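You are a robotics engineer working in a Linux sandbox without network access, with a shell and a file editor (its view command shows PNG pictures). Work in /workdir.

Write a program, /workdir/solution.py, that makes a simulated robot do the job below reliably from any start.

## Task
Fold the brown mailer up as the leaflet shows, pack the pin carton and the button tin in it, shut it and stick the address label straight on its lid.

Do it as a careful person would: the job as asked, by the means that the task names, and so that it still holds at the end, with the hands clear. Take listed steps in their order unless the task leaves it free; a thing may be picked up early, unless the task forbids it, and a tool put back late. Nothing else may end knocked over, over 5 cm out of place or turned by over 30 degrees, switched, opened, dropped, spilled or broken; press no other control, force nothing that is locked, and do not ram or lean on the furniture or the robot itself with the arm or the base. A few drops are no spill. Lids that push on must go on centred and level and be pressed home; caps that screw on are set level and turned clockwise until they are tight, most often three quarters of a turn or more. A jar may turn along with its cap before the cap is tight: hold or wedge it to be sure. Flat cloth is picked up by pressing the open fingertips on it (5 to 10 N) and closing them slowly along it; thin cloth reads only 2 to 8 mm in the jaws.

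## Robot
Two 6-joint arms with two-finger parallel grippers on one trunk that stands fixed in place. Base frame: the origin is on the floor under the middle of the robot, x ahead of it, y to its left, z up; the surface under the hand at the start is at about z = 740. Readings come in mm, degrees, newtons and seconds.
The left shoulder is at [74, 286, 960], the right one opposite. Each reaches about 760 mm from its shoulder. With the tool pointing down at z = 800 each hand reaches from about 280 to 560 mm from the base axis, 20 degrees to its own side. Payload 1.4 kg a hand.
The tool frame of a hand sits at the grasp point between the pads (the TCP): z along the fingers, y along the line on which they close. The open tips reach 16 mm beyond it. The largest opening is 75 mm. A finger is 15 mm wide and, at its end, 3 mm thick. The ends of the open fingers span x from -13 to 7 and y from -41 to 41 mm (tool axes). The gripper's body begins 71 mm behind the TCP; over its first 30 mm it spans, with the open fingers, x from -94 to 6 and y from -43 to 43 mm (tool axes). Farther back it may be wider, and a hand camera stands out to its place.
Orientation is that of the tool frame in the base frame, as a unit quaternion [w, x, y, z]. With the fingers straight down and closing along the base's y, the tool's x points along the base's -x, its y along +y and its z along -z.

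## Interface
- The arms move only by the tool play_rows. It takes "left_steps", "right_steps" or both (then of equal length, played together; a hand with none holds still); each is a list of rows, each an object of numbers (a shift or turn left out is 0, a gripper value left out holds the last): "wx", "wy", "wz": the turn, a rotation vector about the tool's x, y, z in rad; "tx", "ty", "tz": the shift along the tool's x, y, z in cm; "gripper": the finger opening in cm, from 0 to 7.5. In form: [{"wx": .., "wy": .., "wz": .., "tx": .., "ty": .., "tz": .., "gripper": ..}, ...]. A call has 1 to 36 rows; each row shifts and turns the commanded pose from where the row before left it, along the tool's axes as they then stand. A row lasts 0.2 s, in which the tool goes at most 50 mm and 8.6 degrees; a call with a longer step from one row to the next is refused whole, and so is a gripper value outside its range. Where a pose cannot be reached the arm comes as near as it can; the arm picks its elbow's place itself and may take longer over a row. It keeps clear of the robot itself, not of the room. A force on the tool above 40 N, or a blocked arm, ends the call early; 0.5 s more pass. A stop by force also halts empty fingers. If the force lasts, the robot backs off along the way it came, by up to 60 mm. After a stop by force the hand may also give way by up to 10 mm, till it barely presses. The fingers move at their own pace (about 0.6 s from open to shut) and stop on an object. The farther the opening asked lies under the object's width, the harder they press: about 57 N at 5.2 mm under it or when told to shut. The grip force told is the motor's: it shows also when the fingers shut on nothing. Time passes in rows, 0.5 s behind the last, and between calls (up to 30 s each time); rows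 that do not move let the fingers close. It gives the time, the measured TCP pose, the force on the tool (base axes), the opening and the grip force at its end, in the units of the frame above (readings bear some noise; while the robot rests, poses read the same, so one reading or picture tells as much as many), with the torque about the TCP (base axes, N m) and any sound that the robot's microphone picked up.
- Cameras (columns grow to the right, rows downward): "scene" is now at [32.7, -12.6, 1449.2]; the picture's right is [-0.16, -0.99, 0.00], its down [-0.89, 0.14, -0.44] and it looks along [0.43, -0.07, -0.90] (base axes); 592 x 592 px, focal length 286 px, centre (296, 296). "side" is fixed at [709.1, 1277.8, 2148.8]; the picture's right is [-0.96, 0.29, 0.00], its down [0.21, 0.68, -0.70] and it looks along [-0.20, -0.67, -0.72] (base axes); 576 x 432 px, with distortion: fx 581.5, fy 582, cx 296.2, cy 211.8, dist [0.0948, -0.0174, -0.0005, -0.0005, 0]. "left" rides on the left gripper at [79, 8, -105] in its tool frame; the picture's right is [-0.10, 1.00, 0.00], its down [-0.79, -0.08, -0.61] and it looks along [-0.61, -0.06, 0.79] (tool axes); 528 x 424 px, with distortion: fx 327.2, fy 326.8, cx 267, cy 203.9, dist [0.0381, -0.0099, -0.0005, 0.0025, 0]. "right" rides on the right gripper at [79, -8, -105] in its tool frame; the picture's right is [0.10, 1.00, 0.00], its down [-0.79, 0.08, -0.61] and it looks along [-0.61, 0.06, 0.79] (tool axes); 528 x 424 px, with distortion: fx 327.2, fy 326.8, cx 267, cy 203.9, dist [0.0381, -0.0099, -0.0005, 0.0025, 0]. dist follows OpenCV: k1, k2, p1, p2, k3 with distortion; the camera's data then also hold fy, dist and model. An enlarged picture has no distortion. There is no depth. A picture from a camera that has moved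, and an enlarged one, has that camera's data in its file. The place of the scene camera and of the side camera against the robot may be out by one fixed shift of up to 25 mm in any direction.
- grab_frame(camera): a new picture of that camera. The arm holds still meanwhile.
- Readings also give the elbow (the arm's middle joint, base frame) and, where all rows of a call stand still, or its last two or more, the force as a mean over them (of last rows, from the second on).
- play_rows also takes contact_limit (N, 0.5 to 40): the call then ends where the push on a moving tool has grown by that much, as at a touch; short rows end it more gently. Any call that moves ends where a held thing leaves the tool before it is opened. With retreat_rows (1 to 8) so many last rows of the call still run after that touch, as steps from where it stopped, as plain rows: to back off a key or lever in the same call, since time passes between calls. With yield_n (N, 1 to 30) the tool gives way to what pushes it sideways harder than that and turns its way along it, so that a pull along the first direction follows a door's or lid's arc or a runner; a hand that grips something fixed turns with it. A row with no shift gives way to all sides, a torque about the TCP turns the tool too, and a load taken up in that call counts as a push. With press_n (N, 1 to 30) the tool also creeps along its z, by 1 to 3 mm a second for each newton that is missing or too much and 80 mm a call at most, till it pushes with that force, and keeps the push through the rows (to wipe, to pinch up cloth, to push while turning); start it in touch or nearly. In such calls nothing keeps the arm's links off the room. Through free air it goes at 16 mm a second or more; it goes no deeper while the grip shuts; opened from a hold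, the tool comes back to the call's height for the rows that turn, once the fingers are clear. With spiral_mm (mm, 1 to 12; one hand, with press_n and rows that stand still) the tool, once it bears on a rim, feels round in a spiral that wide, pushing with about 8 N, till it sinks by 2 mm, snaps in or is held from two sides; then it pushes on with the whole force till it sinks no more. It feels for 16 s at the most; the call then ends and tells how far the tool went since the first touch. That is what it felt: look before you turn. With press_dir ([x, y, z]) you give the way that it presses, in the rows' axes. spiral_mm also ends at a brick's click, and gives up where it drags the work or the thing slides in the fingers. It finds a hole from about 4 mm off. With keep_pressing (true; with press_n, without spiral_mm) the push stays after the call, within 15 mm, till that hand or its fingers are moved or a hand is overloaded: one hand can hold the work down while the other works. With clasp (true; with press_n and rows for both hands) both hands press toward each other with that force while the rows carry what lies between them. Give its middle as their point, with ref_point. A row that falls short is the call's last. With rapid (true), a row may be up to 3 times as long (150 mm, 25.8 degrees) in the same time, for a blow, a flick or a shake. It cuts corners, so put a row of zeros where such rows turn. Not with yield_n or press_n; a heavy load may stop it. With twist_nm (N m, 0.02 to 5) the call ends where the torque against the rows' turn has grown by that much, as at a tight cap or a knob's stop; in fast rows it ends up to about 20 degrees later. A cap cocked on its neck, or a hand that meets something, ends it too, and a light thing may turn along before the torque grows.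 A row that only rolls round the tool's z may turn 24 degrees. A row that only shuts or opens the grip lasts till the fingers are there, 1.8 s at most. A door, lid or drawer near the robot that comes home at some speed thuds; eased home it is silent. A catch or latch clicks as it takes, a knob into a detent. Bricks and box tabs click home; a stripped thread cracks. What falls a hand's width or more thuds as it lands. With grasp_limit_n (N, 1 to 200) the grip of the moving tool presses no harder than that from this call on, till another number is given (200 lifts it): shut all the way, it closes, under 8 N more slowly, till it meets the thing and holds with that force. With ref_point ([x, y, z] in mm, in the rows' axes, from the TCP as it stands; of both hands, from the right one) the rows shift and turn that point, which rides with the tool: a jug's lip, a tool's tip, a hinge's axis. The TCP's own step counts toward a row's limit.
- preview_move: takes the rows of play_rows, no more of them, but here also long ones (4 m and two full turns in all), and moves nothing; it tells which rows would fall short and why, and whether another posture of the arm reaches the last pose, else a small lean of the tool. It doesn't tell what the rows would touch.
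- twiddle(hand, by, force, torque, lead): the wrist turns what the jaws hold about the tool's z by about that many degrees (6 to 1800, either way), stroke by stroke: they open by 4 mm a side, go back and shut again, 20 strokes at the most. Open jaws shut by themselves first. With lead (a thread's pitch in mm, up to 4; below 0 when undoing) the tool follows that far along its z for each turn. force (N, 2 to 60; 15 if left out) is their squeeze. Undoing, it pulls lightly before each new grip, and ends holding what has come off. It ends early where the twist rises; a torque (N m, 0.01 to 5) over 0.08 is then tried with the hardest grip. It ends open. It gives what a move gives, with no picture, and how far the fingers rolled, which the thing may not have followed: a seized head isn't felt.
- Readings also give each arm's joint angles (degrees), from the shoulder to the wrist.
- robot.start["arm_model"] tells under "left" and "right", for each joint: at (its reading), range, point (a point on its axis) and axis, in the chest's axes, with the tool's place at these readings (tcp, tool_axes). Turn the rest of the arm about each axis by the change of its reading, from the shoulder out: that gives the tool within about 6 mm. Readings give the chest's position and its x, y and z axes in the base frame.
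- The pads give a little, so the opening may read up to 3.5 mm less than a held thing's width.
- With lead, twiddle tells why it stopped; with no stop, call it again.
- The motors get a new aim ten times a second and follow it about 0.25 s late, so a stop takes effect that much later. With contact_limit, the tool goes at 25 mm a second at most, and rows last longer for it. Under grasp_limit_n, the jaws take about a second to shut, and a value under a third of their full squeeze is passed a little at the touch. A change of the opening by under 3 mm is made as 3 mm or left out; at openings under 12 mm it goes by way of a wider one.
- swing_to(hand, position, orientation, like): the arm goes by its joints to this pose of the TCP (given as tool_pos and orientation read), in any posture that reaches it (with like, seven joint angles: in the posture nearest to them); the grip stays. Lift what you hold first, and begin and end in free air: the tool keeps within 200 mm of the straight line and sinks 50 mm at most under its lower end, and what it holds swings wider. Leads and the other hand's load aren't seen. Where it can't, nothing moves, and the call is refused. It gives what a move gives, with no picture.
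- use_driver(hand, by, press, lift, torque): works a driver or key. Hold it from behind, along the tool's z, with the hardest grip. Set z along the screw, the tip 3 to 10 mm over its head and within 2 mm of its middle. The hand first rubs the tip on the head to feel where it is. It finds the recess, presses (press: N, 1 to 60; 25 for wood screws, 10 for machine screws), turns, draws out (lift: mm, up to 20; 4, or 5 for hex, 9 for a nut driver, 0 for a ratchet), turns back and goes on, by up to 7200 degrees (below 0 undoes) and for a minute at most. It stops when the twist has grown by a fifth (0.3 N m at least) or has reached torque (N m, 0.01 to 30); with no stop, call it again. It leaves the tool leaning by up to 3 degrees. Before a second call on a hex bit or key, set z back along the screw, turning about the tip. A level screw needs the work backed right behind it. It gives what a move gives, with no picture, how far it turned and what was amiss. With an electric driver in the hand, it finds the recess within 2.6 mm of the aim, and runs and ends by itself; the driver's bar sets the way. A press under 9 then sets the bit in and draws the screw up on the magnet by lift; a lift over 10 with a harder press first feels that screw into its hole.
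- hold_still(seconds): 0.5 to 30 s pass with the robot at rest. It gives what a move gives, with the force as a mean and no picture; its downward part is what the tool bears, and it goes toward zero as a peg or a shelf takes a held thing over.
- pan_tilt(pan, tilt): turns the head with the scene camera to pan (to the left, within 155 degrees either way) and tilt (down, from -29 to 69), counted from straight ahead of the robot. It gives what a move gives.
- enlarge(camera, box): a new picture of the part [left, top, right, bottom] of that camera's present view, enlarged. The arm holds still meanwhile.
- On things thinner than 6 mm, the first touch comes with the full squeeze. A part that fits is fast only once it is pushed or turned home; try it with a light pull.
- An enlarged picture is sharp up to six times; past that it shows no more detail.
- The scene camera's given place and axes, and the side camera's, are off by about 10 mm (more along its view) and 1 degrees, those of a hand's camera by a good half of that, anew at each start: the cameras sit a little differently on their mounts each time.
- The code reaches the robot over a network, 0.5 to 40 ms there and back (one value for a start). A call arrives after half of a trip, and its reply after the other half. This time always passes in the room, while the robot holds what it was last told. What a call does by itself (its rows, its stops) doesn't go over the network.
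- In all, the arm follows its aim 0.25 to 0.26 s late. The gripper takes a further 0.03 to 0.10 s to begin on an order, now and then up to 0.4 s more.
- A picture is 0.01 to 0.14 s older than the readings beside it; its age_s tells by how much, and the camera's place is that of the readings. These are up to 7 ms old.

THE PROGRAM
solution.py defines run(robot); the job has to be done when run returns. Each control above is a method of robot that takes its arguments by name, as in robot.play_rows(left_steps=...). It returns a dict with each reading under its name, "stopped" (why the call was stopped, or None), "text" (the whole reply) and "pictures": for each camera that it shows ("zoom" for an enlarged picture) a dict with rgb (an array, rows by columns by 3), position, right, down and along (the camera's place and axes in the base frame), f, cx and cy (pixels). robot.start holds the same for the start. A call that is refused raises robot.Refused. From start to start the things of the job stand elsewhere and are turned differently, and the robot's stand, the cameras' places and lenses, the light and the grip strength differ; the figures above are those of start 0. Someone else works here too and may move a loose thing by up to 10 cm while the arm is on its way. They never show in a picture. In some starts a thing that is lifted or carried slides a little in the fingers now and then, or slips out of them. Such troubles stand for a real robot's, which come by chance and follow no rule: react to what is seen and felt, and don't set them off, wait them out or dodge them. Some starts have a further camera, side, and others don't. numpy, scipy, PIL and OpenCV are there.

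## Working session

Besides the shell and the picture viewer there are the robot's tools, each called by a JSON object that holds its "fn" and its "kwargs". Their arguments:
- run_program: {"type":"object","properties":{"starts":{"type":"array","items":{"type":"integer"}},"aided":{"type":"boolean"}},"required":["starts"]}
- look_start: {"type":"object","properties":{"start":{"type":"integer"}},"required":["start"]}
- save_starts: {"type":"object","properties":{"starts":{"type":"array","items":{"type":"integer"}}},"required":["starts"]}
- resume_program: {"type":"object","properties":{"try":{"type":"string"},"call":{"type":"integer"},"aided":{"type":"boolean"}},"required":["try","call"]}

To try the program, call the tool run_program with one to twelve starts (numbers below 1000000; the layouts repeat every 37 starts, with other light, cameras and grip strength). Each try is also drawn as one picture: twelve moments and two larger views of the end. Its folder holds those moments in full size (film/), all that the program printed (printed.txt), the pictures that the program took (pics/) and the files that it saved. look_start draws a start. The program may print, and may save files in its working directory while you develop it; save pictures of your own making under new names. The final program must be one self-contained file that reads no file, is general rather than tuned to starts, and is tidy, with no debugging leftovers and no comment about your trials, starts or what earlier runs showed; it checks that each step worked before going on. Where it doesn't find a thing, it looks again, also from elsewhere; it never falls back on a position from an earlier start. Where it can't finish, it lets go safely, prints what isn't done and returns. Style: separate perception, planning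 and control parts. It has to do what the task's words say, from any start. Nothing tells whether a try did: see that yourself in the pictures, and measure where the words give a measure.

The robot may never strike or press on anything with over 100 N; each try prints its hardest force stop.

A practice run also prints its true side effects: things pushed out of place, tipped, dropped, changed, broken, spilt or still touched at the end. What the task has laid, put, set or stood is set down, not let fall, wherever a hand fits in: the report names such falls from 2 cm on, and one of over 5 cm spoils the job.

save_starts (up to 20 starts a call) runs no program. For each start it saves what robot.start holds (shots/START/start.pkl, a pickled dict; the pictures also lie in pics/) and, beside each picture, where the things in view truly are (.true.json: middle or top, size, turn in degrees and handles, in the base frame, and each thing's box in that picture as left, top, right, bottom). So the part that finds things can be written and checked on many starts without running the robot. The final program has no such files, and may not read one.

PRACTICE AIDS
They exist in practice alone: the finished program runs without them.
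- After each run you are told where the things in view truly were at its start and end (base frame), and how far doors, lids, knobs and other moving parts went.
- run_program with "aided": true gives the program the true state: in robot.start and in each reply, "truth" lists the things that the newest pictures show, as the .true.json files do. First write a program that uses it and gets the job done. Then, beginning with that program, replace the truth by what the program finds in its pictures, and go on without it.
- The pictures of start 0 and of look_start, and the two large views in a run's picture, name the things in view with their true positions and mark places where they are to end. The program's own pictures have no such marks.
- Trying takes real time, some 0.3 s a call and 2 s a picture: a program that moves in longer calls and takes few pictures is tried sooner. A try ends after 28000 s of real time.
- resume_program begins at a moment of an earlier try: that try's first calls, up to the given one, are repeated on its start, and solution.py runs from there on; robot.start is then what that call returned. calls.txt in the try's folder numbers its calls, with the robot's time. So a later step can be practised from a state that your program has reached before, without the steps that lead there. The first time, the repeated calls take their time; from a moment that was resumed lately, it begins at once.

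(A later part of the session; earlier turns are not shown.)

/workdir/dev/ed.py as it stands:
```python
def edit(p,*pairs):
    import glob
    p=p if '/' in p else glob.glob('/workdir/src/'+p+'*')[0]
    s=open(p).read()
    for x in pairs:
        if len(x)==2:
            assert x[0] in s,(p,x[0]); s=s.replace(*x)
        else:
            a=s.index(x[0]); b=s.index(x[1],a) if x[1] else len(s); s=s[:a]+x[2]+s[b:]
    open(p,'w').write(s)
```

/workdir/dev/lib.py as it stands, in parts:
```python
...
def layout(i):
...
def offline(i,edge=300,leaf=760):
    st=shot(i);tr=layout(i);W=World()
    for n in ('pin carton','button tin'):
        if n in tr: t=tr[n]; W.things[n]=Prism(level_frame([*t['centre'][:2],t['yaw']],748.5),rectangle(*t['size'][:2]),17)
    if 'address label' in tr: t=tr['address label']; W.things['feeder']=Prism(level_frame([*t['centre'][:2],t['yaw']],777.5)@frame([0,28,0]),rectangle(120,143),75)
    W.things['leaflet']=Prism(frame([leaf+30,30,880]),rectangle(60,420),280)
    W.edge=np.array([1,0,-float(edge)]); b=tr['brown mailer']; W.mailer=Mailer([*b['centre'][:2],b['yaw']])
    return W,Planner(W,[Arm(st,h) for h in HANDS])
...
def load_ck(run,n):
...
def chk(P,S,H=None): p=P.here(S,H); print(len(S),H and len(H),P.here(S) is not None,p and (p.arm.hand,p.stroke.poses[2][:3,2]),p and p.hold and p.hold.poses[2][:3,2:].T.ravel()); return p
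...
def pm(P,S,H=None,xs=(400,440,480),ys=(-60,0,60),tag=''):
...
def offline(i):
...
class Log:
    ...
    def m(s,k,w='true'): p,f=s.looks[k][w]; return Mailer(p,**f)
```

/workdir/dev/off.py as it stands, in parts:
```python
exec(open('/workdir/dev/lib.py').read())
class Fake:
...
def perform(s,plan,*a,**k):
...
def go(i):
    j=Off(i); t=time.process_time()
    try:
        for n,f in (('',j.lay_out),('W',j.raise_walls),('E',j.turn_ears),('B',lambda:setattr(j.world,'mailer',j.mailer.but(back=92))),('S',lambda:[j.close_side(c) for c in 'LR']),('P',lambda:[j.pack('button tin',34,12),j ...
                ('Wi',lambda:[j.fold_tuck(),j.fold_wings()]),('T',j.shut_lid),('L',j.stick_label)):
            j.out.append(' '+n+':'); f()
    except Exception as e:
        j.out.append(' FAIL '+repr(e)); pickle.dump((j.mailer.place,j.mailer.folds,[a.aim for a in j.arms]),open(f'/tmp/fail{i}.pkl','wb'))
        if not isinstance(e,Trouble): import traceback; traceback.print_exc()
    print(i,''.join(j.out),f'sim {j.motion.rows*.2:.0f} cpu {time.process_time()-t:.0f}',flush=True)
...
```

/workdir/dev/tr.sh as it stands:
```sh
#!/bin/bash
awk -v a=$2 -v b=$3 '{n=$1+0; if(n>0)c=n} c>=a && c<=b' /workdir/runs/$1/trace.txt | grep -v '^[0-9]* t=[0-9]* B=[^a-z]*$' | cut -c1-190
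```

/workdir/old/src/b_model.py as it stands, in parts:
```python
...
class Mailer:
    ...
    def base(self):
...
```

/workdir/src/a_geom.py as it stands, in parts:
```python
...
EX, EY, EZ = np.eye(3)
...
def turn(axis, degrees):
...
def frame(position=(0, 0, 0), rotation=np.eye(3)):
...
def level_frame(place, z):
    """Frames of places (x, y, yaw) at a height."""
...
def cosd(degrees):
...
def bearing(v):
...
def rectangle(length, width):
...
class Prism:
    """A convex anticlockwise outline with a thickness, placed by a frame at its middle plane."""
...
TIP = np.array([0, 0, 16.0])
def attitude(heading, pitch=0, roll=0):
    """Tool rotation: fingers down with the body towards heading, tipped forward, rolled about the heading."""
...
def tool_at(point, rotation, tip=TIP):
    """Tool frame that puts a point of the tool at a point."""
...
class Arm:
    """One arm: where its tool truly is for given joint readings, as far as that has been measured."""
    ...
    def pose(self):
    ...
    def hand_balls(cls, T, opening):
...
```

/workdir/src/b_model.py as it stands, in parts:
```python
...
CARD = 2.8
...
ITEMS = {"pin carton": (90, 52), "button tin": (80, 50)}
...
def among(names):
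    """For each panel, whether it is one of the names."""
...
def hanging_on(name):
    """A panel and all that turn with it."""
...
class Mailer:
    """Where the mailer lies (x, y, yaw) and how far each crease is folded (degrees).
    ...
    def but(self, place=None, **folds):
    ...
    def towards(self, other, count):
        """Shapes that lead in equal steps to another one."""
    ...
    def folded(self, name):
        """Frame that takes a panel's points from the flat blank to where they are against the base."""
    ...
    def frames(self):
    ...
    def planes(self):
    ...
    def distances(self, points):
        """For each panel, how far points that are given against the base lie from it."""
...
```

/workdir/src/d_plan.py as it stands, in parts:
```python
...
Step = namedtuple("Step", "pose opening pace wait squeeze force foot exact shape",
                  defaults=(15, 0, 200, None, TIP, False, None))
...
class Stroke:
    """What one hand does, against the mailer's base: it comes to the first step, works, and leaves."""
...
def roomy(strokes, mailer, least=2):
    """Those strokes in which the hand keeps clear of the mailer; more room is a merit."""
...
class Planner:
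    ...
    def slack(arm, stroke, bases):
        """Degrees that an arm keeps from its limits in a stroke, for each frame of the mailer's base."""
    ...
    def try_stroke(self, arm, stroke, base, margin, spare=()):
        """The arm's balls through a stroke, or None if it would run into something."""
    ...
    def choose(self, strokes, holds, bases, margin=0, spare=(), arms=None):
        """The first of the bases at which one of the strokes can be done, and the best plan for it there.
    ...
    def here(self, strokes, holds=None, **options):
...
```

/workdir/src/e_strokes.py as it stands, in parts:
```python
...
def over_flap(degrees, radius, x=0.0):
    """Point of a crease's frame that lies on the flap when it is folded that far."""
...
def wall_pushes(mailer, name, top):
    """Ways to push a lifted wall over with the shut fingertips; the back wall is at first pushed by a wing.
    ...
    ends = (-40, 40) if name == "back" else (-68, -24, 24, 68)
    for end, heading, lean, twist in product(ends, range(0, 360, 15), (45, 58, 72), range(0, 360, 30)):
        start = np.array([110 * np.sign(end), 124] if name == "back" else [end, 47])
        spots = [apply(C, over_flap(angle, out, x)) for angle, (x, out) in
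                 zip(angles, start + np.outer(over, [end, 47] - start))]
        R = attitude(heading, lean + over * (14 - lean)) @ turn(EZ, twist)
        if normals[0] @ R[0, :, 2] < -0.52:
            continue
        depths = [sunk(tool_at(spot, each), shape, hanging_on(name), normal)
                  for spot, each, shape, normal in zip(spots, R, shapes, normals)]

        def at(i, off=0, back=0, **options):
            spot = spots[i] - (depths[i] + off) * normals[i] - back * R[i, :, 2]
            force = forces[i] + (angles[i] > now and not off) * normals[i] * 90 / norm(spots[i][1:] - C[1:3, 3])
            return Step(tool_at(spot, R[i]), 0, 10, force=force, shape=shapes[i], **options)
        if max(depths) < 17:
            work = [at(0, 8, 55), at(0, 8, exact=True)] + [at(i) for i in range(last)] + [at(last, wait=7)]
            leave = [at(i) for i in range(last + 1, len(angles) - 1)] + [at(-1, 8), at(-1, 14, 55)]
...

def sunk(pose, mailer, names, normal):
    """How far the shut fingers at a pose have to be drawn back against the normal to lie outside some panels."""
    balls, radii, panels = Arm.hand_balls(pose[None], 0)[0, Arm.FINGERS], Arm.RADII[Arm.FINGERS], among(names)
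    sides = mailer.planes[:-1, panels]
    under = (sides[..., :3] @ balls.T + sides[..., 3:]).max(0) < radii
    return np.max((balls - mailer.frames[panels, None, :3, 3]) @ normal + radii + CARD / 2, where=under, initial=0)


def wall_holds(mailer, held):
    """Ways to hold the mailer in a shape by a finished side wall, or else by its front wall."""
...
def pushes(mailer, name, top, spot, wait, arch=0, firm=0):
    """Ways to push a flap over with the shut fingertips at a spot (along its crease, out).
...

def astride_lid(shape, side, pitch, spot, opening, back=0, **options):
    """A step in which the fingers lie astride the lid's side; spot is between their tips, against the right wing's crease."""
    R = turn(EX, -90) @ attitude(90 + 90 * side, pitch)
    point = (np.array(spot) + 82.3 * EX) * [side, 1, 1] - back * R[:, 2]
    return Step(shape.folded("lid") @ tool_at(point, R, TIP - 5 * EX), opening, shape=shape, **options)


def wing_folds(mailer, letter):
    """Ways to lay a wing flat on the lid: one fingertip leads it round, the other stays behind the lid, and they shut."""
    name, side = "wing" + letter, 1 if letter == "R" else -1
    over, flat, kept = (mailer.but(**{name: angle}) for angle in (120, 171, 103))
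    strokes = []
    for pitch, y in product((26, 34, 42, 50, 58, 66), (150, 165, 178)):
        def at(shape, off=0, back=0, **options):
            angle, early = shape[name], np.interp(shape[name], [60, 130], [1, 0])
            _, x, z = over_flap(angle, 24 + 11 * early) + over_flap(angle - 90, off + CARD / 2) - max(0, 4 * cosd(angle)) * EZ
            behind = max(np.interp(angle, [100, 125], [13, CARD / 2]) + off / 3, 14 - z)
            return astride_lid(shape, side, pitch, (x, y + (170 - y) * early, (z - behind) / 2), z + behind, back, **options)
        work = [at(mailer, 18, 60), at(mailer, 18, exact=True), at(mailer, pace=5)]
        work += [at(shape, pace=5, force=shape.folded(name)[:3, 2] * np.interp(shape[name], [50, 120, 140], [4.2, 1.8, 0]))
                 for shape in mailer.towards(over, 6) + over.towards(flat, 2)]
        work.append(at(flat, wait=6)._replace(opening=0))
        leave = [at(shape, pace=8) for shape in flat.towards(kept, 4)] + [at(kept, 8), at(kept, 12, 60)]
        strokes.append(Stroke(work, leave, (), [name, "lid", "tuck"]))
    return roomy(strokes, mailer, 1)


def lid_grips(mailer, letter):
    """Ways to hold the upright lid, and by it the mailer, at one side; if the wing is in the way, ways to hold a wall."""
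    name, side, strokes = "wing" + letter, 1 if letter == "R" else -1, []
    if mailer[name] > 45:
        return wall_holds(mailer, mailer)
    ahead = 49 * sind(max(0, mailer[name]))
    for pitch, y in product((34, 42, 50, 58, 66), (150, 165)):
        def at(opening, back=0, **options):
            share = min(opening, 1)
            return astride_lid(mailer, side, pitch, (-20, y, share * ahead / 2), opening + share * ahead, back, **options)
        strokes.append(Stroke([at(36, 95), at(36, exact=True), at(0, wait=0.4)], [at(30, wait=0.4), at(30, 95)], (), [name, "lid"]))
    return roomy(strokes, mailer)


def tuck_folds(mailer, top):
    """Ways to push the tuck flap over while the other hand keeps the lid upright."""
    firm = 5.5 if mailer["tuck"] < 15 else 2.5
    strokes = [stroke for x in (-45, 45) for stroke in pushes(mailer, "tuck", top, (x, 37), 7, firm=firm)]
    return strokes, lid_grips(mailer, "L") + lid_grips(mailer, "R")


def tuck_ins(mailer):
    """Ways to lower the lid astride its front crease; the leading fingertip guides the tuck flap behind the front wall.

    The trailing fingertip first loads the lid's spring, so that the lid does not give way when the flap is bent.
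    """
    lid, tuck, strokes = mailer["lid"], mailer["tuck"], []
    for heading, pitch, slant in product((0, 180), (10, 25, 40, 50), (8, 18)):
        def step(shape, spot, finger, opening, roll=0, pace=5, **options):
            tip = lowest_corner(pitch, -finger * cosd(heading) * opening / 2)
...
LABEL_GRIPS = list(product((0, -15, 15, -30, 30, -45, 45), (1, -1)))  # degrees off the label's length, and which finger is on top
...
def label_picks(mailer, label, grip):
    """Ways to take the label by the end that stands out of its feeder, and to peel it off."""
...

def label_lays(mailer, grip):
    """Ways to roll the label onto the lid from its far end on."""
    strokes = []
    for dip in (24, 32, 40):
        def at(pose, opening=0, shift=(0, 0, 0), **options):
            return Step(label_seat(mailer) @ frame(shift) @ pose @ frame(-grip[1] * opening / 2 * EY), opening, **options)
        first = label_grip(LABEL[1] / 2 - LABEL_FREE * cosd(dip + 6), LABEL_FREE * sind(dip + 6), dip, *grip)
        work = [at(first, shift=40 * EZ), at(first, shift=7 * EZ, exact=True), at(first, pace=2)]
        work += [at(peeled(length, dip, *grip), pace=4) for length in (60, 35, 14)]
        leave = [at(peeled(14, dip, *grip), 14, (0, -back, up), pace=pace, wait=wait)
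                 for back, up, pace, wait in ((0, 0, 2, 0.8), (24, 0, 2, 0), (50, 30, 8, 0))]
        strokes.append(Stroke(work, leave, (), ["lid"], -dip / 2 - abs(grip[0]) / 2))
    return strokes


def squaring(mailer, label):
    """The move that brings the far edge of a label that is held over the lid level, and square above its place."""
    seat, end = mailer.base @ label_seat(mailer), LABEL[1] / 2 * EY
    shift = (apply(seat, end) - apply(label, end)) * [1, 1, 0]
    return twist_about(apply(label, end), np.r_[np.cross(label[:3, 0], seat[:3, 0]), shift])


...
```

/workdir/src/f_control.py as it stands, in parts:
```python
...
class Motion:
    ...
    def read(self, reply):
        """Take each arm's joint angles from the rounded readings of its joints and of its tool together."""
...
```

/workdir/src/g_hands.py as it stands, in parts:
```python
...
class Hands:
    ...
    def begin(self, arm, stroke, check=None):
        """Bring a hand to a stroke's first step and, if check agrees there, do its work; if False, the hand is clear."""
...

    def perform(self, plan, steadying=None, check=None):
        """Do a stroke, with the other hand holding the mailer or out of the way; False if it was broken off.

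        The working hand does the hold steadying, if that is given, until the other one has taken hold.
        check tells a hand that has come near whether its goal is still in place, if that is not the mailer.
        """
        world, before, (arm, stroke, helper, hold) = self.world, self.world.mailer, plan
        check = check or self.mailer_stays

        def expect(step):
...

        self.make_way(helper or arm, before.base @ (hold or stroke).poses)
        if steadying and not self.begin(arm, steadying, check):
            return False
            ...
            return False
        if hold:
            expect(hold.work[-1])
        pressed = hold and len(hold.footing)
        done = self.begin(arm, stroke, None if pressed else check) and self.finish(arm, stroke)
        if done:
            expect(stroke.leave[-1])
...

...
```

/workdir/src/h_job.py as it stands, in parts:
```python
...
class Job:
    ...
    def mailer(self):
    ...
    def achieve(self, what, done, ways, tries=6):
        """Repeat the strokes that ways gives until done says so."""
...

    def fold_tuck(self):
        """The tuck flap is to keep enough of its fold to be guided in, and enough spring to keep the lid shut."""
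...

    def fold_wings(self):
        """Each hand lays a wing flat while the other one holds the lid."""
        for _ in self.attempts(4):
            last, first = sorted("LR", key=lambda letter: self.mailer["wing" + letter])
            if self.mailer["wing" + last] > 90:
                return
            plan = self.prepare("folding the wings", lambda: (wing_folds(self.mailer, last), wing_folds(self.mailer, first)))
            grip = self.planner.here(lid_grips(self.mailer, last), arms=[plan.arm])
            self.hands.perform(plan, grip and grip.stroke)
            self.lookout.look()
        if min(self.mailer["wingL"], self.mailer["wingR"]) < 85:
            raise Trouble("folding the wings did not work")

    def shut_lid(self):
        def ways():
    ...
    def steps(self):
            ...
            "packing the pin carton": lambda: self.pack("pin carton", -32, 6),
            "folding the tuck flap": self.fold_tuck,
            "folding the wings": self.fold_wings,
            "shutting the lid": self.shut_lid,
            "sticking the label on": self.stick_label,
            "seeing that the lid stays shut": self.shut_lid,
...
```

```bash
cd /workdir && dev/tr.sh 122_start11 652 703 | cut -c1-150; echo; dev/tr.sh 122_start12 785 806 | cut -c1-150; cat src/f_control.py | sed -n '1,135p'
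```

```text
652 t=1614 r tip=[479 -138 254] e=[0 1 1] F=[-0 0 1] w=74 B=[408 34 -92],0  
653 t=1619 l tip=[25 -52 102] e=[-2 -1 1] F=[-1 -1 2] w=28 B=[408 34 -92],0  
656 t=1622 l tip=[53 -52 38] e=[-0 -0 1] F=[-2 -3 1] w=28 B=[408 34 -92],0  
657 t=1622 l tip=[53 -51 37] e=[-0 -0 1] F=[0 1 1] w=28 B=[408 34 -92],0  
659 t=1625 l tip=[53 -54 36] e=[-1 1 -1] F=[2 3 1] w=2 B=[409 34 -92],0  
660 t=1629 l tip=[56 -54 39] e=[-0 2 2] F=[3 3 4] w=2 B=[392 -35 -99],0  
661 t=1631 l tip=[56 -55 36] e=[-1 -1 -1] F=[-5 -5 2] w=26 B=[392 -35 -100],0  
662 t=1634 l tip=[31 -55 99] e=[0 -0 -2] F=[-1 -2 -2] w=30 B=[392 -35 -100],0  
663 t=1639 l tip=[-137 -123 318] e=[-0 -0 -1] F=[1 1 0] w=75 B=[392 -35 -100],0  
664 t=1644 r tip=[218 -68 300] e=[-1 1 -1] F=[0 3 3] w=74 B=[392 -35 -100],0  
#668 t=1644 [ 392.  -35. -100.]    
  do l z=[ 0.9 -0.  -0.3] at=[-190.   86.  134.] n=18 hold [134.  68. 112.]
669 t=1649 l tip=[-152 54 129] e=[-1 -0 -1] F=[1 -0 2] w=36 B=[392 -35 -100],0  
672 t=1652 l tip=[-65 53 89] e=[1 -2 -2] F=[-1 -4 1] w=36 B=[392 -37 -100],0  
673 t=1653 l tip=[-66 57 94] e=[1 3 3] F=[1 -6 1] w=36 B=[392 -37 -100],0  
674 t=1654 l tip=[-67 51 89] e=[-0 -3 -2] F=[-1 3 1] w=36 B=[392 -37 -100],0  
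675 t=1655 l tip=[-66 54 92] e=[1 -0 0] F=[-1 -4 1] w=36 B=[392 -37 -100],0  
676 t=1657 l tip=[-65 55 93] e=[1 2 2] F=[1 -0 2] w=2 B=[394 -37 -100],0  
677 t=1662 r tip=[175 87 121] e=[1 -1 -1] F=[-2 -4 1] w=14 B=[394 -37 -100],0  
680 t=1664 r tip=[115 87 107] e=[-1 1 -1] F=[2 5 -2] w=14 B=[394 -37 -100],0  
681 t=1665 r tip=[116 88 108] e=[0 2 0] F=[1 1 -3] w=14 B=[394 -37 -100],0  
682 t=1666 r tip=[116 86 108] e=[-0 -1 0] F=[2 4 -2] w=14 B=[394 -37 -100],0  
683 t=1678 l tip=[-65 54 93] e=[0 3 2] F=[0 -2 1] w=2 r tip=[59 52 90] e=[1 -2 0] F=[1 -3 1] w=6 B=[396 -37 -100],0 wR=172 
685 t=1687 l tip=[-65 54 93] e=[-0 3 2] F=[1 -5 0] w=30 B=[396 -36 -100],0  
686 t=1689 l tip=[-151 53 131] e=[1 3 1] F=[2 -4 0] w=30 B=[396 -36 -100],0  
687 t=1692 l tip=[-175 81 127] e=[0 -1 -1] F=[-2 6 0] w=14 B=[396 -36 -100],0  
   glance 238 moved 5 true 4 left 3
690 t=1694 l tip=[-120 89 109] e=[-1 2 1] F=[-3 4 -1] w=14 B=[396 -36 -100],0  
691 t=1695 l tip=[-119 87 107] e=[-0 1 -1] F=[-3 7 -2] w=14 B=[396 -36 -100],0  
693 t=1697 l tip=[-120 85 106] e=[-1 -1 -2] F=[-3 7 -2] w=14 B=[396 -36 -100],0  
694 t=1704 l tip=[-62 69 89] e=[-2 5 -2] F=[1 -4 0] w=0 r tip=[61 53 90] e=[1 -4 -0] F=[2 -3 0] w=6 B=[391 -37 -98],0 wL=22 
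696 t=1714 l tip=[-143 54 116] e=[1 -2 -2] F=[-1 5 -1] w=46 B=[390 -33 -99],0 wL=19 
697 t=1718 r tip=[155 42 110] e=[2 -0 -2] F=[-2 -4 1] w=46 B=[396 -34 -97],0 wR=104 
698 t=1723 r tip=[205 -85 301] e=[1 -2 0] F=[1 1 -1] w=75 B=[396 -34 -97],0  
699 t=1728 l tip=[-154 -121 318] e=[-0 -3 -0] F=[1 4 3] w=75 B=[396 -34 -97],0  
#703 t=1728 [396. -34. -97.] wR=104 wL=19   
  slide to [ 390.  -60. -100.]
  do l z=[ 0.4  0.  -0.9] at=[ 20. -52. 116.] n=10 

785 t=1900 l tip=[-66 55 92] e=[-0 0 0] F=[-1 -2 -0] w=2 B=[310 1 -100],0  
786 t=1904 r tip=[177 84 122] e=[-0 -1 -0] F=[-2 -3 2] w=14 B=[310 1 -100],0  
789 t=1907 r tip=[119 85 108] e=[0 1 0] F=[1 1 2] w=14 B=[310 1 -100],0  
790 t=1918 l tip=[-66 56 92] e=[1 2 0] F=[-1 2 1] w=2 r tip=[58 55 91] e=[0 -1 1] F=[0 0 2] w=6 B=[311 -1 -100],0 wR=172 
792 t=1927 l tip=[-65 54 91] e=[1 1 -0] F=[-1 1 0] w=30 B=[312 -0 -100],0 wL=-1 
793 t=1930 l tip=[-151 54 131] e=[2 1 1] F=[3 -4 1] w=30 B=[312 -0 -100],0  
794 t=1932 l tip=[-174 84 136] e=[2 0 2] F=[3 -4 -0] w=14 B=[312 -0 -100],0  
   glance 284 moved 5 true 3 left 3
797 t=1935 l tip=[-119 85 106] e=[-1 -1 -2] F=[-2 5 -2] w=14 B=[312 -0 -100],0  
801 t=1945 l tip=[-56 81 92] e=[0 5 2] F=[-1 -2 2] w=0 r tip=[61 57 91] e=[-0 -5 0] F=[1 -2 -0] w=7 B=[299 -2 -94],0 wL=10 
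803 t=1955 l tip=[-141 61 126] e=[-0 2 2] F=[2 -3 1] w=46 r tip=[61 57 90] e=[-0 -4 0] F=[-1 -1 0] w=6 B=[306 3 -99],0 wL=1 
804 t=1958 r tip=[153 43 112] e=[-0 2 0] F=[-1 0 -3] w=46 B=[313 1 -97],0 wR=104 
805 t=1963 l tip=[-172 -132 300] e=[-1 -0 -0] F=[-1 1 -1] w=75 B=[313 1 -97],0  
806 t=1968 r tip=[205 -81 301] e=[0 3 1] F=[-0 1 1] w=75 B=[313 1 -97],0  
#810 t=1968  wR=104   
  do l z=[ 0.9 -0.  -0.4] at=[-188.   87.  141.] n=18 hold [ 94.  47. 101.]


# =========================================================================== control: moving the arms

def eased(lengths):
    """Where, counted in steps of these lengths, a move is after each row if it starts, slows down and ends softly."""
    paces = np.maximum(lengths, 3)
    for i in reversed(range(len(paces) - 1)):
        paces[i] = min(paces[i], paces[i + 1] + 5)
    times = np.r_[0, np.cumsum(np.maximum(lengths / paces, 1))]
    speeds = np.r_[0.2, 0.55, np.ones(int(np.ceil(times[-1])) - 1), 0.6, 0.28, 0.08]
    return np.interp(np.cumsum(speeds) / speeds.sum(), times / times[-1], range(len(times)))


class Motion:
    """Plays joint paths as rows, allowing for the joints' friction, and keeps the arms' state up to date."""

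    DRAG = np.radians([0.05, 0.18, 0.15, 0.48, 0.52, 0.5])

    def __init__(self, robot):
        self.robot = robot
        self.arms = [Arm(robot.start, hand) for hand in HANDS]
        self.command = {hand: tool_frame(robot.start, hand) for hand in HANDS}
        self.asked = {arm.hand: arm.opening for arm in self.arms}
        self.lead = {hand: np.zeros(6) for hand in HANDS}
        self.reply = robot.start

    def read(self, reply):
        """Take each arm's joint angles from the rounded readings of its joints and of its tool together."""
        self.reply = reply
        for arm in self.arms:
            rough, told = np.radians(reply[arm.hand + "_joint angles"])[JOINTS], tool_frame(reply, arm.hand)
            T, points, axes = linkage(rough, arm.side)
            J = np.vstack([np.cross(axes, T[:3, 3] - points).T / 80, axes.T, np.eye(6)])
            miss = np.r_[(told[:3, 3] - T[:3, 3]) / 80, rotvec(told[:3, :3] @ T[:3, :3].T), np.zeros(6)]
            q = rough + np.linalg.lstsq(J, miss, rcond=None)[0]
            arm.way = np.clip(arm.way + (q - arm.q) / np.radians(0.2), -1, 1)
            arm.q, arm.opening = q, reply[arm.hand + "_gripper_width"]

    def rebase(self, *arms):
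        """After a stop the robot's commands lie where the tools are."""
        for arm in arms:
            self.command[arm.hand], self.lead[arm.hand] = tool_frame(self.reply, arm.hand), np.zeros(6)
            self.asked[arm.hand], arm.aim = None, arm.q.copy()

    def trim(self, arm, share):
        """Put a share of a free arm's miss down to the robot's command lying elsewhere than thought."""
        told, aimed = linkage(np.array([arm.q, arm.aim]), arm.side)[0]
        command, twist = self.command[arm.hand], rotvec(told @ inverse(aimed))
        self.command[arm.hand] = frame(command[:3, 3] + share * (told - aimed)[:3, 3],
                                       rot(share * twist / 2) @ command[:3, :3])

    def row(self, arm, q, opening):
        hand, limit = arm.hand, np.radians(0.3)
        self.lead[hand] = np.clip(self.lead[hand] + 2 * (q - arm.aim), -self.DRAG, self.DRAG)
        goal = linkage(np.clip(q + self.lead[hand], LOW + limit, HIGH - limit), arm.side)[0]
        far, angle = gap(self.command[hand], goal)
        goal = blend(self.command[hand], goal, 1 / max(1, far / 49, angle / 8.4))
        step = inverse(self.command[hand]) @ goal
        self.command[hand], arm.aim = goal, np.array(q)
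        row = dict(zip(("wx", "wy", "wz", "tx", "ty", "tz"), map(float, np.r_[rotvec(step), step[:3, 3] / 10])))
        if opening is not None and opening != self.asked[hand]:
            self.asked[hand] = opening
            row["gripper"] = float(np.clip(opening / 10, 0, 7.5))
        return row

    def play(self, tracks, carrying=False, **options):
        """Play for one or both arms a track of (joint readings, opening); False if the robot stopped early.

        Card that gives way between the fingers ends a call as a lost load does, so the tracks are then taken up again.
        """
        done, count = 0, max(map(len, tracks.values()))
        while done < count:
            size = int(np.ceil((count - done) / np.ceil((count - done) / 36)))
            rows = {arm.hand + "_steps": [self.row(arm, *row) for row in track[done:done + size]] for arm, track in tracks.items()}
            self.read(self.robot.play_rows(**rows, **options))
            text = self.reply["text"]
            if self.reply["stopped"]:
                held = {arm: [(arm.aim, None)] * 2 for arm in self.arms if arm not in tracks}
                emptied = re.search(r"row (\d+).*held thing left", text)
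                self.rebase(*self.arms)
                if carrying or not (emptied and held and self.play(held, carrying=True)):
                    return False
                size = int(emptied[1])
            elif "now the measured" in text or "out of reach" in text:
                self.rebase(*tracks)
                return False
            done += size
        return True

    def glide(self, arm, rows, openings, wait=0, **options):
        """Play rows of joint readings with a soft start and end; the fingers move by 4 mm or more at a time."""
        opening = arm.opening if self.asked[arm.hand] is None else self.asked[arm.hand]
        table = np.vstack([np.r_[arm.aim, opening], np.c_[rows, np.broadcast_to(openings, len(rows))]])
        poses, track, last = linkage(table[:, :6], arm.side)[0], [], table[-1, -1]
        marks = eased(gap(poses[:-1], poses[1:])[0])
        for *q, wanted in np.transpose([np.interp(marks, range(len(table)), column) for column in table.T]):
            if abs(wanted - opening) >= 4 or abs(wanted - last) < 0.01:
                opening = last if abs(wanted - last) < 4 else wanted
            track.append((q, opening))
        return self.play({arm: track + track[-1:] * round(wait / 0.2)}, **options)

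    def settle(self, arm, within=0.9):
        """Correct the command of an arm until its tool is where it was sent; False if something is in its way."""
        last = np.inf
        for _ in range(3):
            far, angle = gap(arm.aimed, arm.pose)
            if far < within and angle < 0.8:
                break
            if far > max(5, 0.7 * last):
                return False
            last = far
            self.trim(arm, 0.9)
            self.lead[arm.hand] = np.clip(self.lead[arm.hand] + (arm.aim - arm.q) / 2, -self.DRAG, self.DRAG)
            self.play({arm: [(arm.aim, None)] * 2})
        return True

    def loaded(self, arm, step, base):
        """The pose to aim at for the tool to stay at a step's pose and to exert its force there."""
        pose = base @ step.pose
        if step.force is None:
            return pose
        q = arm.reach(pose)[0]
        return arm.pose_at(q + arm.GIVE * (arm.levers(q, step.foot) @ base[:3, :3] @ step.force))

    def follow(self, arm, steps, base):
        """Take a hand through steps that are given against base; False if the robot stopped early."""
        poses, openings = [arm.aimed], [arm.opening if self.asked[arm.hand] is None else self.asked[arm.hand]]
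        for step, following in zip(steps, steps[1:] + [None]):
            if arm.reach(base @ step.pose)[1] < -3:
                raise Trouble(f"the {arm.hand} arm cannot reach")
            part = between(poses[-1], self.loaded(arm, step, base), step.pace, 6)
            poses += list(part)
            openings += list(np.linspace(openings[-1], step.opening, len(part) + 1)[1:])
            if following and following.squeeze == step.squeeze and not (step.wait or step.exact):
```

```bash
cd /workdir && python3 - <<'E'
exec(open('dev/ed.py').read())
edit('e',("def astride_lid(","def tuck_ins(",'''def wing_folds(mailer, letter):
    """Ways to lay a wing flat on the lid: one fingertip leads it round, the other stays behind the lid, and they shut.

    A crease that is still stiff is first broken in by turning the wing between the fingers.
    """
    name, side = "wing" + letter, 1 if letter == "R" else -1
    soft, broken, over, flat, kept = (mailer.but(**{name: angle}) for angle in (max(mailer[name], 16), 44, 120, 171, 103))
    strokes = []
    for pitch, y in ((34, 178), (42, 172), (50, 165), (58, 158), (64, 144), (70, 146)):
        R = turn(EX, -90) @ attitude(90 + 90 * side, pitch)

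        def astride(shape, panel, spot, opening, back=0, **options):
            point = (np.array(spot) + 82.3 * EX) * [side, 1, 1] - back * R[:, 2]
            return Step(shape.folded(panel) @ tool_at(point, R, TIP - 5 * EX), opening, shape=shape, **options)

        def pinching(shape, opening, back=0, **options):
            return astride(shape, name, (26, 168, 0), opening, back, **options)

        def at(shape, off=0, back=0, **options):
            angle, early = shape[name], np.interp(shape[name], [60, 130], [1, 0])
            _, x, z = over_flap(angle, 24 + 11 * early) + over_flap(angle - 90, off + CARD / 2) - max(0, 4 * cosd(angle)) * EZ
            behind = max(np.interp(angle, [100, 125], [13, CARD / 2]) + off / 3, 14 - z)
            return astride(shape, "lid", (x, y + (167 - y) * early, (z - behind) / 2), z + behind, back, **options)
        work = [at(soft, 18, 60), at(soft, 18, exact=True), at(soft, pace=5)]
        if mailer[name] < soft[name]:
            work[:0] = [pinching(mailer, 30, 70), pinching(mailer, 30, exact=True), pinching(mailer, 0, wait=0.4),
                        pinching(broken, 0, wait=1), pinching(soft, 0), pinching(soft, 24, wait=0.4), pinching(soft, 24, 60)]
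        work += [at(shape, pace=5, force=shape.folded(name)[:3, 2] * np.interp(shape[name], [50, 120, 140], [3, 1.8, 0]))
                 for shape in soft.towards(over, 6) + over.towards(flat, 2)]
        work.append(at(flat, wait=6)._replace(opening=0))
        leave = [at(shape, pace=8) for shape in flat.towards(kept, 4)] + [at(kept, 8), at(kept, 12, 60)]
        strokes.append(Stroke(work, leave, (), [name, "lid", "tuck"]))
    return roomy(strokes, mailer)


def tuck_folds(mailer, top):
    """Ways to push the tuck flap over while the other hand keeps the lid upright, holding it together with a wing."""
    def room(hold, angle):
        balls = Arm.hand_balls(hold.poses, hold.openings)
        return (mailer.but(tuck=angle).distances(balls)[among(["tuck"])] - Arm.RADII[:balls.shape[1]]).min()
    firm = 5.5 if mailer["tuck"] < 15 else 2.5
    strokes = [stroke for x in (-45, 45) for stroke in pushes(mailer, "tuck", top, (x, 37), 7, firm=firm)]
    holds = wing_folds(mailer, "L") + wing_folds(mailer, "R")
    return strokes, [hold for hold in holds if min(room(hold, angle) for angle in (0, 35, 70)) > 1]


'''))
edit('h',("    def fold_tuck(self):","    def shut_lid(self):",'''    def fold_wings(self):
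        for letter in "RL":
            self.achieve("folding a wing", lambda: self.mailer["wing" + letter] > 90 - 2 * self.tried,
                         lambda: (wing_folds(self.mailer, letter), wall_holds(self.mailer, self.mailer)), 4)

    def fold_tuck(self):
        """The tuck flap is to keep enough of its fold to be guided in, and enough spring to keep the lid shut."""
        self.achieve("folding the tuck flap", lambda: self.mailer["tuck"] > 57 - self.tried,
                     lambda: tuck_folds(self.mailer, 112 + 3 * self.tried))

'''),
('''            "folding the tuck flap": self.fold_tuck,
            "folding the wings": self.fold_wings,
''','''            "folding the wings": self.fold_wings,
            "folding the tuck flap": self.fold_tuck,
'''))
edit('g',('''    def perform(self, plan, steadying=None, check=None):''','''    def perform(self, plan, check=None):'''),
('''        The working hand does the hold steadying, if that is given, until the other one has taken hold.
''',''),
('''        if steadying and not self.begin(arm, steadying, check):''','''        pressed = hold''','''        if hold:
            if not self.begin(helper, hold, check):
                return False
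            expect(hold.work[-1])
'''))
edit('e',('''    return np.max((balls - mailer.frames[panels, None, :3, 3]) @ normal + radii + CARD / 2, where=under, initial=0)''',
'''    faces = mailer.planes[-1, panels]
    return np.max(faces[:, :3] @ balls.T + faces[:, 3:] + radii + CARD / 2, where=under, initial=0)'''),
('def sunk(pose, mailer, names, normal):','def sunk(pose, mailer, names):'),
('have to be drawn back against the normal to lie outside some panels','have to be drawn back to lie outside some panels'),
('''        depths = [sunk(tool_at(spot, each), shape, hanging_on(name), normal)
                  for spot, each, shape, normal in zip(spots, R, shapes, normals)]''','''        depths = [sunk(tool_at(spot, each), shape, hanging_on(name)) for spot, each, shape in zip(spots, R, shapes)]'''))
E
sed -i 's/j.fold_tuck(),j.fold_wings()/j.fold_wings(),j.fold_tuck()/' dev/off.py
grep -n "def bounds" -A10 src/a_geom.py; grep -n "def outside" -A8 src/a_geom.py
cat > /tmp/a.py <<'E'
exec(open('/workdir/dev/lib.py').read())
P=load_ck('122_start7',925)['planner']; W=P.world; W.mailer=m=W.mailer.but(tuck=0)
o=dict(xs=(330,380,430,480,530),ys=(-60,0,60,120,180))
for l in 'RL':
    S=wing_folds(m,l); b=m.base; H=wall_holds(m,m)
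    print(l,len(S),[(round(s.merit),round(P.slack(a,s,b[None])[0]),P.try_stroke(a,s,b,0) is not None) for a in [P.arms['LR'.index(l)]] for s in S]); chk(P,S,H)
    pm(P,S,H,**o); W.mailer=m=m.but(**{'wing'+l:103})
S,H=tuck_folds(m,112); chk(P,S,H)
for h in H:
    b=Arm.hand_balls(h.work[-1].pose[None],6); print([round((m.but(tuck=a).distances(b)[among(['tuck'])]-Arm.RADII[:50]).min()) for a in (0,35,70,100,116)])
P=load_ck('122_start13',316)['planner']; W=P.world; m=W.mailer
S,H=wall_pushes(m,'back',149); chk(P,S,H)
E
time python3 /tmp/a.py
```

```text
139:def bounds(outline):
140-    """Planes of the sides of a convex anticlockwise outline, and last its own plane."""
141-    normals = np.cross(unit(np.roll(outline, -1, 0) - outline), EZ)
142-    return np.vstack([np.c_[normals, -(normals * outline).sum(1)], [0, 0, 1, 0]])
143-
144-
145-def outside(planes, thickness, points):
146-    """How far points lie outside one or several slabs with such bounds."""
147-    flat = np.reshape(points, (-1, 3))
148-    values = (planes.reshape(-1, 4) @ np.c_[flat, np.ones(len(flat))].T).reshape(planes.shape[:-1] + np.shape(points)[:-1])
149-    beside, above = values[:-1].max(0), abs(values[-1]) - thickness / 2
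145:def outside(planes, thickness, points):
146-    """How far points lie outside one or several slabs with such bounds."""
147-    flat = np.reshape(points, (-1, 3))
148-    values = (planes.reshape(-1, 4) @ np.c_[flat, np.ones(len(flat))].T).reshape(planes.shape[:-1] + np.shape(points)[:-1])
149-    beside, above = values[:-1].max(0), abs(values[-1]) - thickness / 2
150-    return np.hypot(np.maximum(beside, 0), np.maximum(above, 0)) + np.minimum(np.maximum(beside, above), 0)
151-
152-
153-class Prism:
R 6 [(28, 21, True), (26, 23, True), (34, 25, True), (39, 24, False), (42, -1, False), (42, -1, False)]
6 40 True ('right', array([-0.8, -0. , -0.6])) [  0.    0.5  -0.9 -89.9 -17.5  48.1]
 6 40
330 .....rrrRrr...... | rr..rrrrRrr...... | .rrrrrrrRrr...... | .rrrrrrrRrr...... | .rrrrrrrRrr......
380 ....rrrrRr....... | rrrrrrrrRr....... | rrrrrrrrRr....... | rrrrrrrrRr....... | rrrrrrrrRr.......
430 rrrrrrrrR........ | rrrrrrrrR........ | rrrrrrrrRr....... | rrrrrrrrRr....... | .rrrrrrrRr.......
480 rrrrrrrr_........ | rrrrrrrrR........ | rrrrrrrrR........ | rrrrrrrrR........ | .rrrrrrrR........
530 .rrrrrrr_........ | .rrrrrrr_........ | .rrrrrrr_........ | .rrrrrrr_........ | ..rrrrrr_........
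L 6 [(28, 21, True), (26, 24, True), (34, 26, True), (39, 26, True), (42, 22, True), (42, 15, True)]
6 39 True ('left', array([ 0.9,  0. , -0.4])) [ -0.4   0.   -0.9   6.  -54.   51.2]
 6 39
330 ......llLlllllll. | ......llLllll..ll | ......llLlll..... | .......lLlll..... | ........Llll.....
380 .......lLllllllll | .......lLllllllll | .......lLlllll... | .......lLllll.... | ........Llllll...
430 ........Lllllllll | ........Lllllllll | ........Lllllllll | ........Lllllll.. | ........_llllll..
480 ........Lllllllll | ........Lllllllll | ........_llllllll | ........_lllllll. | ........_.lllll..
530 ........_lllllll. | ........_lllllll. | ........_lllllll. | ........_.llll... | ........_.lll....
2024 4 True ('right', array([-0.5,  0.4, -0.8])) [  0.9  -0.   -0.3 -94.1  46.8 101. ]
[7, 9, 9, 5, 2]
[9, 11, 11, 10, 8]
[7, 9, 9, 5, 2]
[9, 11, 11, 10, 8]
570 15 True ('right', array([-0.4, -0.7, -0.5])) [   0.1    0.6   -0.8 -180.7   -4.1   17.8]
real	0m33.095s
user	0m32.899s
sys	0m0.504s
```

```bash
cd /workdir && cat > /tmp/a.py <<'E'
exec(open('/workdir/dev/lib.py').read())
W,P=offline(8); pl,f,aims=pickle.load(open(f'/tmp/fail8.pkl','rb')); W.mailer=m=Mailer(pl,**f)
for n in ITEMS: W.things.pop(n)
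print(bearing(W.label[:3,1]))
for a in P.arms:
    for g in LABEL_GRIPS:
        S=label_picks(m,W.label,g)
        print(a.hand,g,[(round(P.slack(a,s,m.base[None])[0]),int(P.try_stroke(a,s,m.base,0,['feeder']) is not None)) for s in S]) if max(P.slack(a,s,m.base[None])[0] for s in S)>-8 else 0
a=P.arms[1]
for g in LABEL_GRIPS:
    if P.here(label_picks(m,W.label,g),spare=['feeder'],arms=[a]):
        print(g); S=label_lays(m,g)
        for x in (300,360,420,480,540):
            print(x,' | '.join(''.join('r' if P.choose(S,None,level_frame([[x,y,yaw]],741.4),4,arms=[a])[1] else '.' for yaw in range(-180,180,15)) for y in (-200,-100,0,100,200)))
E
time python3 /tmp/a.py
```

```text
22.999999999999996
left (-30, 1) [(-1, 0), (-1, 0), (-1, 0), (-1, 0), (-1, 0)]
left (-45, -1) [(-17, 0), (-17, 0), (-17, 0), (-17, 0), (-1, 0)]
right (0, 1) [(9, 0), (-16, 0), (-1, 0), (-1, 0), (-60, 0)]
right (0, -1) [(23, 0), (18, 0), (14, 0), (14, 0), (14, 0)]
right (-15, 1) [(-14, 0), (-15, 0), (-1, 0), (-1, 0), (-6, 0)]
right (-15, -1) [(12, 0), (6, 0), (1, 0), (1, 0), (3, 0)]
right (15, 1) [(4, 0), (-18, 0), (-50, 0), (-1, 0), (-1, 0)]
right (15, -1) [(20, 0), (27, 0), (28, 0), (27, 0), (28, 0)]
right (-30, 1) [(3, 0), (-3, 0), (-6, 0), (-7, 0), (-5, 0)]
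right (-30, -1) [(-1, 0), (-2, 0), (-7, 0), (-9, 0), (-9, 0)]
right (30, 1) [(3, 0), (-15, 0), (-39, 0), (-60, 0), (-1, 0)]
right (30, -1) [(10, 0), (17, 0), (21, 0), (20, 0), (19, 0)]
right (-45, 1) [(10, 0), (7, 0), (6, 0), (5, 0), (6, 0)]
right (-45, -1) [(-1, 0), (-1, 0), (-1, 0), (-1, 0), (-1, 0)]
right (45, 1) [(4, 0), (-12, 0), (-31, 0), (-48, 0), (-61, 0)]
right (45, -1) [(0, 0), (5, 0), (8, 0), (8, 0), (7, 1)]
(45, -1)
300 ........................ | ........................ | ........................ | ........................ | ........................
360 ........................ | ........................ | ........................ | ........................ | ........................
420 ........................ | ........................ | ........................ | ........................ | ........................
480 ........................ | ........................ | ........................ | ........................ | ........................
540 ........................ | ........................ | ........................ | ........................ | ........................
real	0m1.434s
user	0m1.641s
sys	0m0.084s
```

```bash
cd /workdir && cat > /tmp/a.py <<'E'
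exec(open('/workdir/dev/lib.py').read())
W,P=offline(8); pl,f,aims=pickle.load(open(f'/tmp/fail8.pkl','rb')); W.mailer=m=Mailer([430,200,-90],**f)
W.things={}; 
for i in range(37):
    t=layout(i)['address label']; W.label=level_frame([*t['centre'][:2],t['yaw']],815); W.things['feeder']=Prism(W.label@frame([0,28,-37.5]),rectangle(120,143),75)
    a=P.arms[1]; o=[]
    for g in LABEL_GRIPS:
        S=label_picks(m,W.label,g); p=P.here(S,spare=['feeder'],arms=[a])
        if p: o.append(f"{g[0]}{'+-'[g[1]<0]}:{(20,32,44,54,62)[S.index(p.stroke)]}")
    print(i,W.label[:2,3],round(bearing(W.label[:3,1])),*o[:5])
E
time python3 /tmp/a.py
```

```text
Traceback (most recent call last):
  File "/tmp/a.py", line 8, in <module>
    S=label_picks(m,W.label,g); p=P.here(S,spare=['feeder'],arms=[a])
                                  ~~~~~~^^^^^^^^^^^^^^^^^^^^^^^^^^^^^
  File "/workdir/src/d_plan.py", line 285, in here
    return self.choose(strokes, holds, self.world.mailer.base[None], **options)[1]
           ~~~~~~~~~~~^^^^^^^^^^^^^^^^^^^^^^^^^^^^^^^^^^^^^^^^^^^^^^^^^^^^^^^^^
  File "/workdir/src/d_plan.py", line 261, in choose
    workers = list(islice(fitting(pairs, scores[:, k], base), 24 if holds else 1))
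  File "/workdir/src/d_plan.py", line 250, in fitting
    balls = self.try_stroke(*pairs[i], base, margin, spare)
  File "/workdir/src/d_plan.py", line 231, in try_stroke
    if self.room(balls, spare, stroke.forces).min() < 6 + margin or height(balls, Arm.BEHIND_FINGERS).min() < 3:
       ~~~~~~~~~^^^^^^^^^^^^^^^^^^^^^^^^^^^^^
  File "/workdir/src/d_plan.py", line 119, in room
    return np.min([clearance(balls, things) - 6, clearance(balls, BODY) - 3 - force, own.min((1, 2))], 0)
                   ~~~~~~~~~^^^^^^^^^^^^^^^
  File "/workdir/src/d_plan.py", line 56, in clearance
    return np.min([(solid.distance(balls) - Arm.RADII).min(1) for solid in solids], 0)
           ~~~~~~^^^^^^^^^^^^^^^^^^^^^^^^^^^^^^^^^^^^^^^^^^^^^^^^^^^^^^^^^^^^^^^^^^^^^
ValueError: zero-size array to reduction operation minimum which has no identity

real	0m0.605s
user	0m0.818s
sys	0m0.064s
```

```bash
cd /workdir && sed -i 's/^W.things={}; /W.things={"leaflet":World().things["leaflet"].at(frame([1300,0,890]))}/' /tmp/a.py && time python3 /tmp/a.py
```

```text
0 [ 279. -444.] 31 0-:32 15-:44
1 [ 576. -236.] 33 0+:32 0-:32 -15+:32 -15-:32 15-:32
2 [ 383. -162.] -4 0+:32 -15+:32 15+:54 15-:54 -30+:32
3 [ 384. -452.] 20 0-:32 -15-:32 15-:32 -30-:62 30-:44
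4 [ 305. -378.] -1 0+:62 0-:62 -15+:62 -15-:62 15-:54
5 [ 395. -363.] 9 0+:44 0-:44 -15+:62 -15-:62 15-:32
6 [ 463. -311.] 33 0-:32 -15-:44 15-:32 -30+:44 -30-:54
7 [ 408. -220.] -16 0+:32 -15+:32 15+:54 15-:54 -30+:32
8 [ 226. -337.] 23 45-:62
9 [ 513. -124.] -29 0+:32 -15+:32 15+:32 30+:32 45+:32
10 [ 354. -553.] 38 0-:44 -15-:32 -30-:32 -45-:32
11 [ 496. -246.] 11 0+:44 0-:44 -15+:32 -15-:44 15+:44
12 [ 445. -275.] 23 0+:44 0-:44 -15+:54 -15-:54 15-:32
13 [ 431. -155.] -11 0+:32 -15+:32 15+:44 15-:44 -30+:32
14 [ 497. -415.] 10 0+:32 0-:32 -15+:32 -15-:32 15-:32
15 [ 357. -233.] -21 0+:32 -15+:32 15+:62 15-:62 -30+:32
16 [ 281. -242.] 14 15-:62 30-:62 45-:54
17 [ 459. -226.] -34 0+:32 -15+:32 15+:32 -30+:44 30+:44
18 [ 376. -358.] -36 0+:44 -15+:32 15+:62 15-:62 -30+:32
19 [ 347. -266.] -29 0+:44 -15+:32 15+:62 -30+:32 30+:62
20 [ 401. -271.] 18 0+:62 0-:54 -15+:62 -15-:62 15-:32
21 [ 611. -226.] 12 0+:32 0-:32 -15+:32 -15-:32 15+:32
22 [ 370. -276.] 14 0+:62 0-:62 -15+:62 -15-:62 15+:54
23 [ 529. -298.] -22 0+:32 0-:32 -15+:32 15+:32 15-:32
24 [ 369. -484.] 39 0-:32 -15-:32 15-:44 -30-:44 -45-:62
25 [ 493. -231.] -32 0+:32 -15+:32 15+:32 -30+:32 30+:44
26 [ 477. -157.] 26 0+:44 0-:44 -15+:44 -15-:44 15+:32
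27 [ 356. -355.] 19 0-:44 -15+:62 -15-:62 15-:32 -30+:62
28 [ 608. -337.] 12 0+:32 0-:32 -15+:32 -15-:32 15+:32
29 [ 316. -139.] -15 0+:44 -15+:44 15+:54 -30+:44 30+:62
30 [ 559. -379.] -25 0+:32 0-:32 -15+:32 -15-:32 15+:32
31 [ 350. -209.] -35 0+:44 -15+:32 15+:44 -30+:44 30+:54
32 [ 337. -328.] 27 0-:54 -15+:62 -15-:62 15-:32 -30-:62
33 [ 493. -204.] -35 0+:32 -15+:32 15+:32 30+:32 45+:54
34 [ 313. -379.] -30 0+:62 0-:62 -15+:54 15+:62 15-:62
35 [ 526. -276.] -22 0+:32 0-:32 -15+:32 15+:32 15-:32
36 [ 335. -312.] 30 0-:54 -15+:62 -15-:62 15-:32 -30-:62
real	0m2.294s
user	0m2.496s
sys	0m0.076s
```

```bash
cd /workdir && grep -l "LB=" runs/1[12]*/trace.txt | while read f; do echo $f $(grep -B30 -m1 "LB=" $f | grep "do r" | tail -1 | cut -c1-60) $(grep END $(dirname $f)/printed.txt | grep -o "label.*carton"); done
cat > /tmp/a.py <<'E'
exec(open('/workdir/dev/lib.py').read())
src=open('/workdir/src/e_strokes.py').read(); exec(src[src.index('def label_lays'):src.index('def squaring')].replace('(24, 32, 40)','(24,32,40,48,56,64)'))
W,P=offline(8); pl,f,aims=pickle.load(open(f'/tmp/fail8.pkl','rb')); W.mailer=m=Mailer(pl,**f)
for n in ITEMS: W.things.pop(n)
a=P.arms[1]
for g in LABEL_GRIPS:
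    S=label_lays(m,g); o=[]
    B=level_frame(list(product((360,420,480,540),(-100,0,100,200),range(-180,180,15))),741.4)
    for s in S:
        b=Arm.hand_balls(s.poses,s.openings); sl=P.slack(a,s,B)
        o.append((round(s.room(b,m)),round((b[...,2]-Arm.RADII[:50]).min()),sum(P.try_stroke(a,s,x,4) is not None for x in B[sl>3.5])))
    print(g,o)
E
time python3 /tmp/a.py
```

```text
runs/121_start0/trace.txt do r z=[-0.3 0.7 -0.7] at=[ 240. -274. 115.] n=6 label [ 208. -203. 74.] 7 carton label [ 219. -258. 217.] 139 carton
runs/121_start6/trace.txt do r z=[-0.3 0.7 -0.7] at=[325. 72. 115.] n=6 label [330. 261. 74.] 56 carton label [ 7. 4. 19.] 0 carton
runs/122_start11/trace.txt do r z=[-0.2 0.7 -0.7] at=[204. 55. 116.] n=6 label [20. 6. 58.] -3 carton
runs/122_start12/trace.txt do r z=[-0.3 0.6 -0.7] at=[301. -32. 116.] n=6 label [22. 1. 58.] -2 carton
runs/122_start28/trace.txt do r z=[-0.2 0.8 -0.5] at=[381. 133. 106.] n=6 label [22. 4. 58.] -1 carton
runs/122_start3/trace.txt do r z=[-0.4 0.7 -0.5] at=[ 494. -163. 105.] n=6 label [18. 6. 58.] -0 carton
runs/122_start5/trace.txt do r z=[ 0. 0.7 -0.7] at=[ 411. -158. 116.] n=6 label [ 436. -206. 221.] -114 carton
(0, 1) [(5, 64, 81), (7, 66, 81), (8, 68, 93), (10, 69, 87), (12, 71, 78), (13, 72, 65)]
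(0, -1) [(5, 64, 84), (7, 66, 88), (8, 68, 85), (10, 69, 82), (12, 71, 71), (13, 72, 55)]
(-15, 1) [(4, 55, 71), (5, 65, 74), (7, 67, 81), (9, 68, 71), (10, 70, 64), (12, 71, 48)]
(-15, -1) [(4, 63, 92), (6, 65, 93), (7, 67, 99), (9, 68, 93), (10, 70, 88), (12, 71, 75)]
(15, 1) [(4, 63, 83), (6, 65, 87), (7, 67, 95), (9, 68, 100), (10, 70, 94), (12, 71, 83)]
(15, -1) [(4, 55, 78), (5, 65, 78), (7, 67, 73), (9, 68, 67), (10, 70, 57), (12, 71, 46)]
(-30, 1) [(-3, 42, 0), (2, 51, 63), (6, 60, 64), (8, 67, 61), (9, 68, 50), (10, 69, 42)]
(-30, -1) [(3, 60, 92), (5, 64, 99), (6, 66, 105), (8, 67, 104), (9, 69, 103), (11, 70, 95)]
(30, 1) [(3, 60, 76), (5, 64, 92), (6, 66, 101), (8, 67, 105), (9, 69, 102), (11, 70, 100)]
(30, -1) [(-2, 42, 0), (3, 51, 70), (6, 60, 65), (8, 67, 54), (9, 68, 49), (10, 69, 39)]
(-45, 1) [(-14, 28, 0), (-11, 33, 0), (-8, 38, 0), (-4, 44, 0), (0, 49, 0), (3, 55, 38)]
(-45, -1) [(2, 54, 88), (4, 60, 100), (6, 65, 102), (7, 66, 108), (8, 67, 111), (9, 69, 114)]
(45, 1) [(2, 54, 64), (4, 60, 91), (6, 65, 100), (7, 66, 101), (8, 67, 102), (9, 69, 103)]
(45, -1) [(-5, 28, 0), (-2, 33, 0), (0, 38, 0), (2, 44, 46), (4, 49, 39), (6, 55, 36)]
real	0m7.512s
user	0m7.742s
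sys	0m0.060s
```

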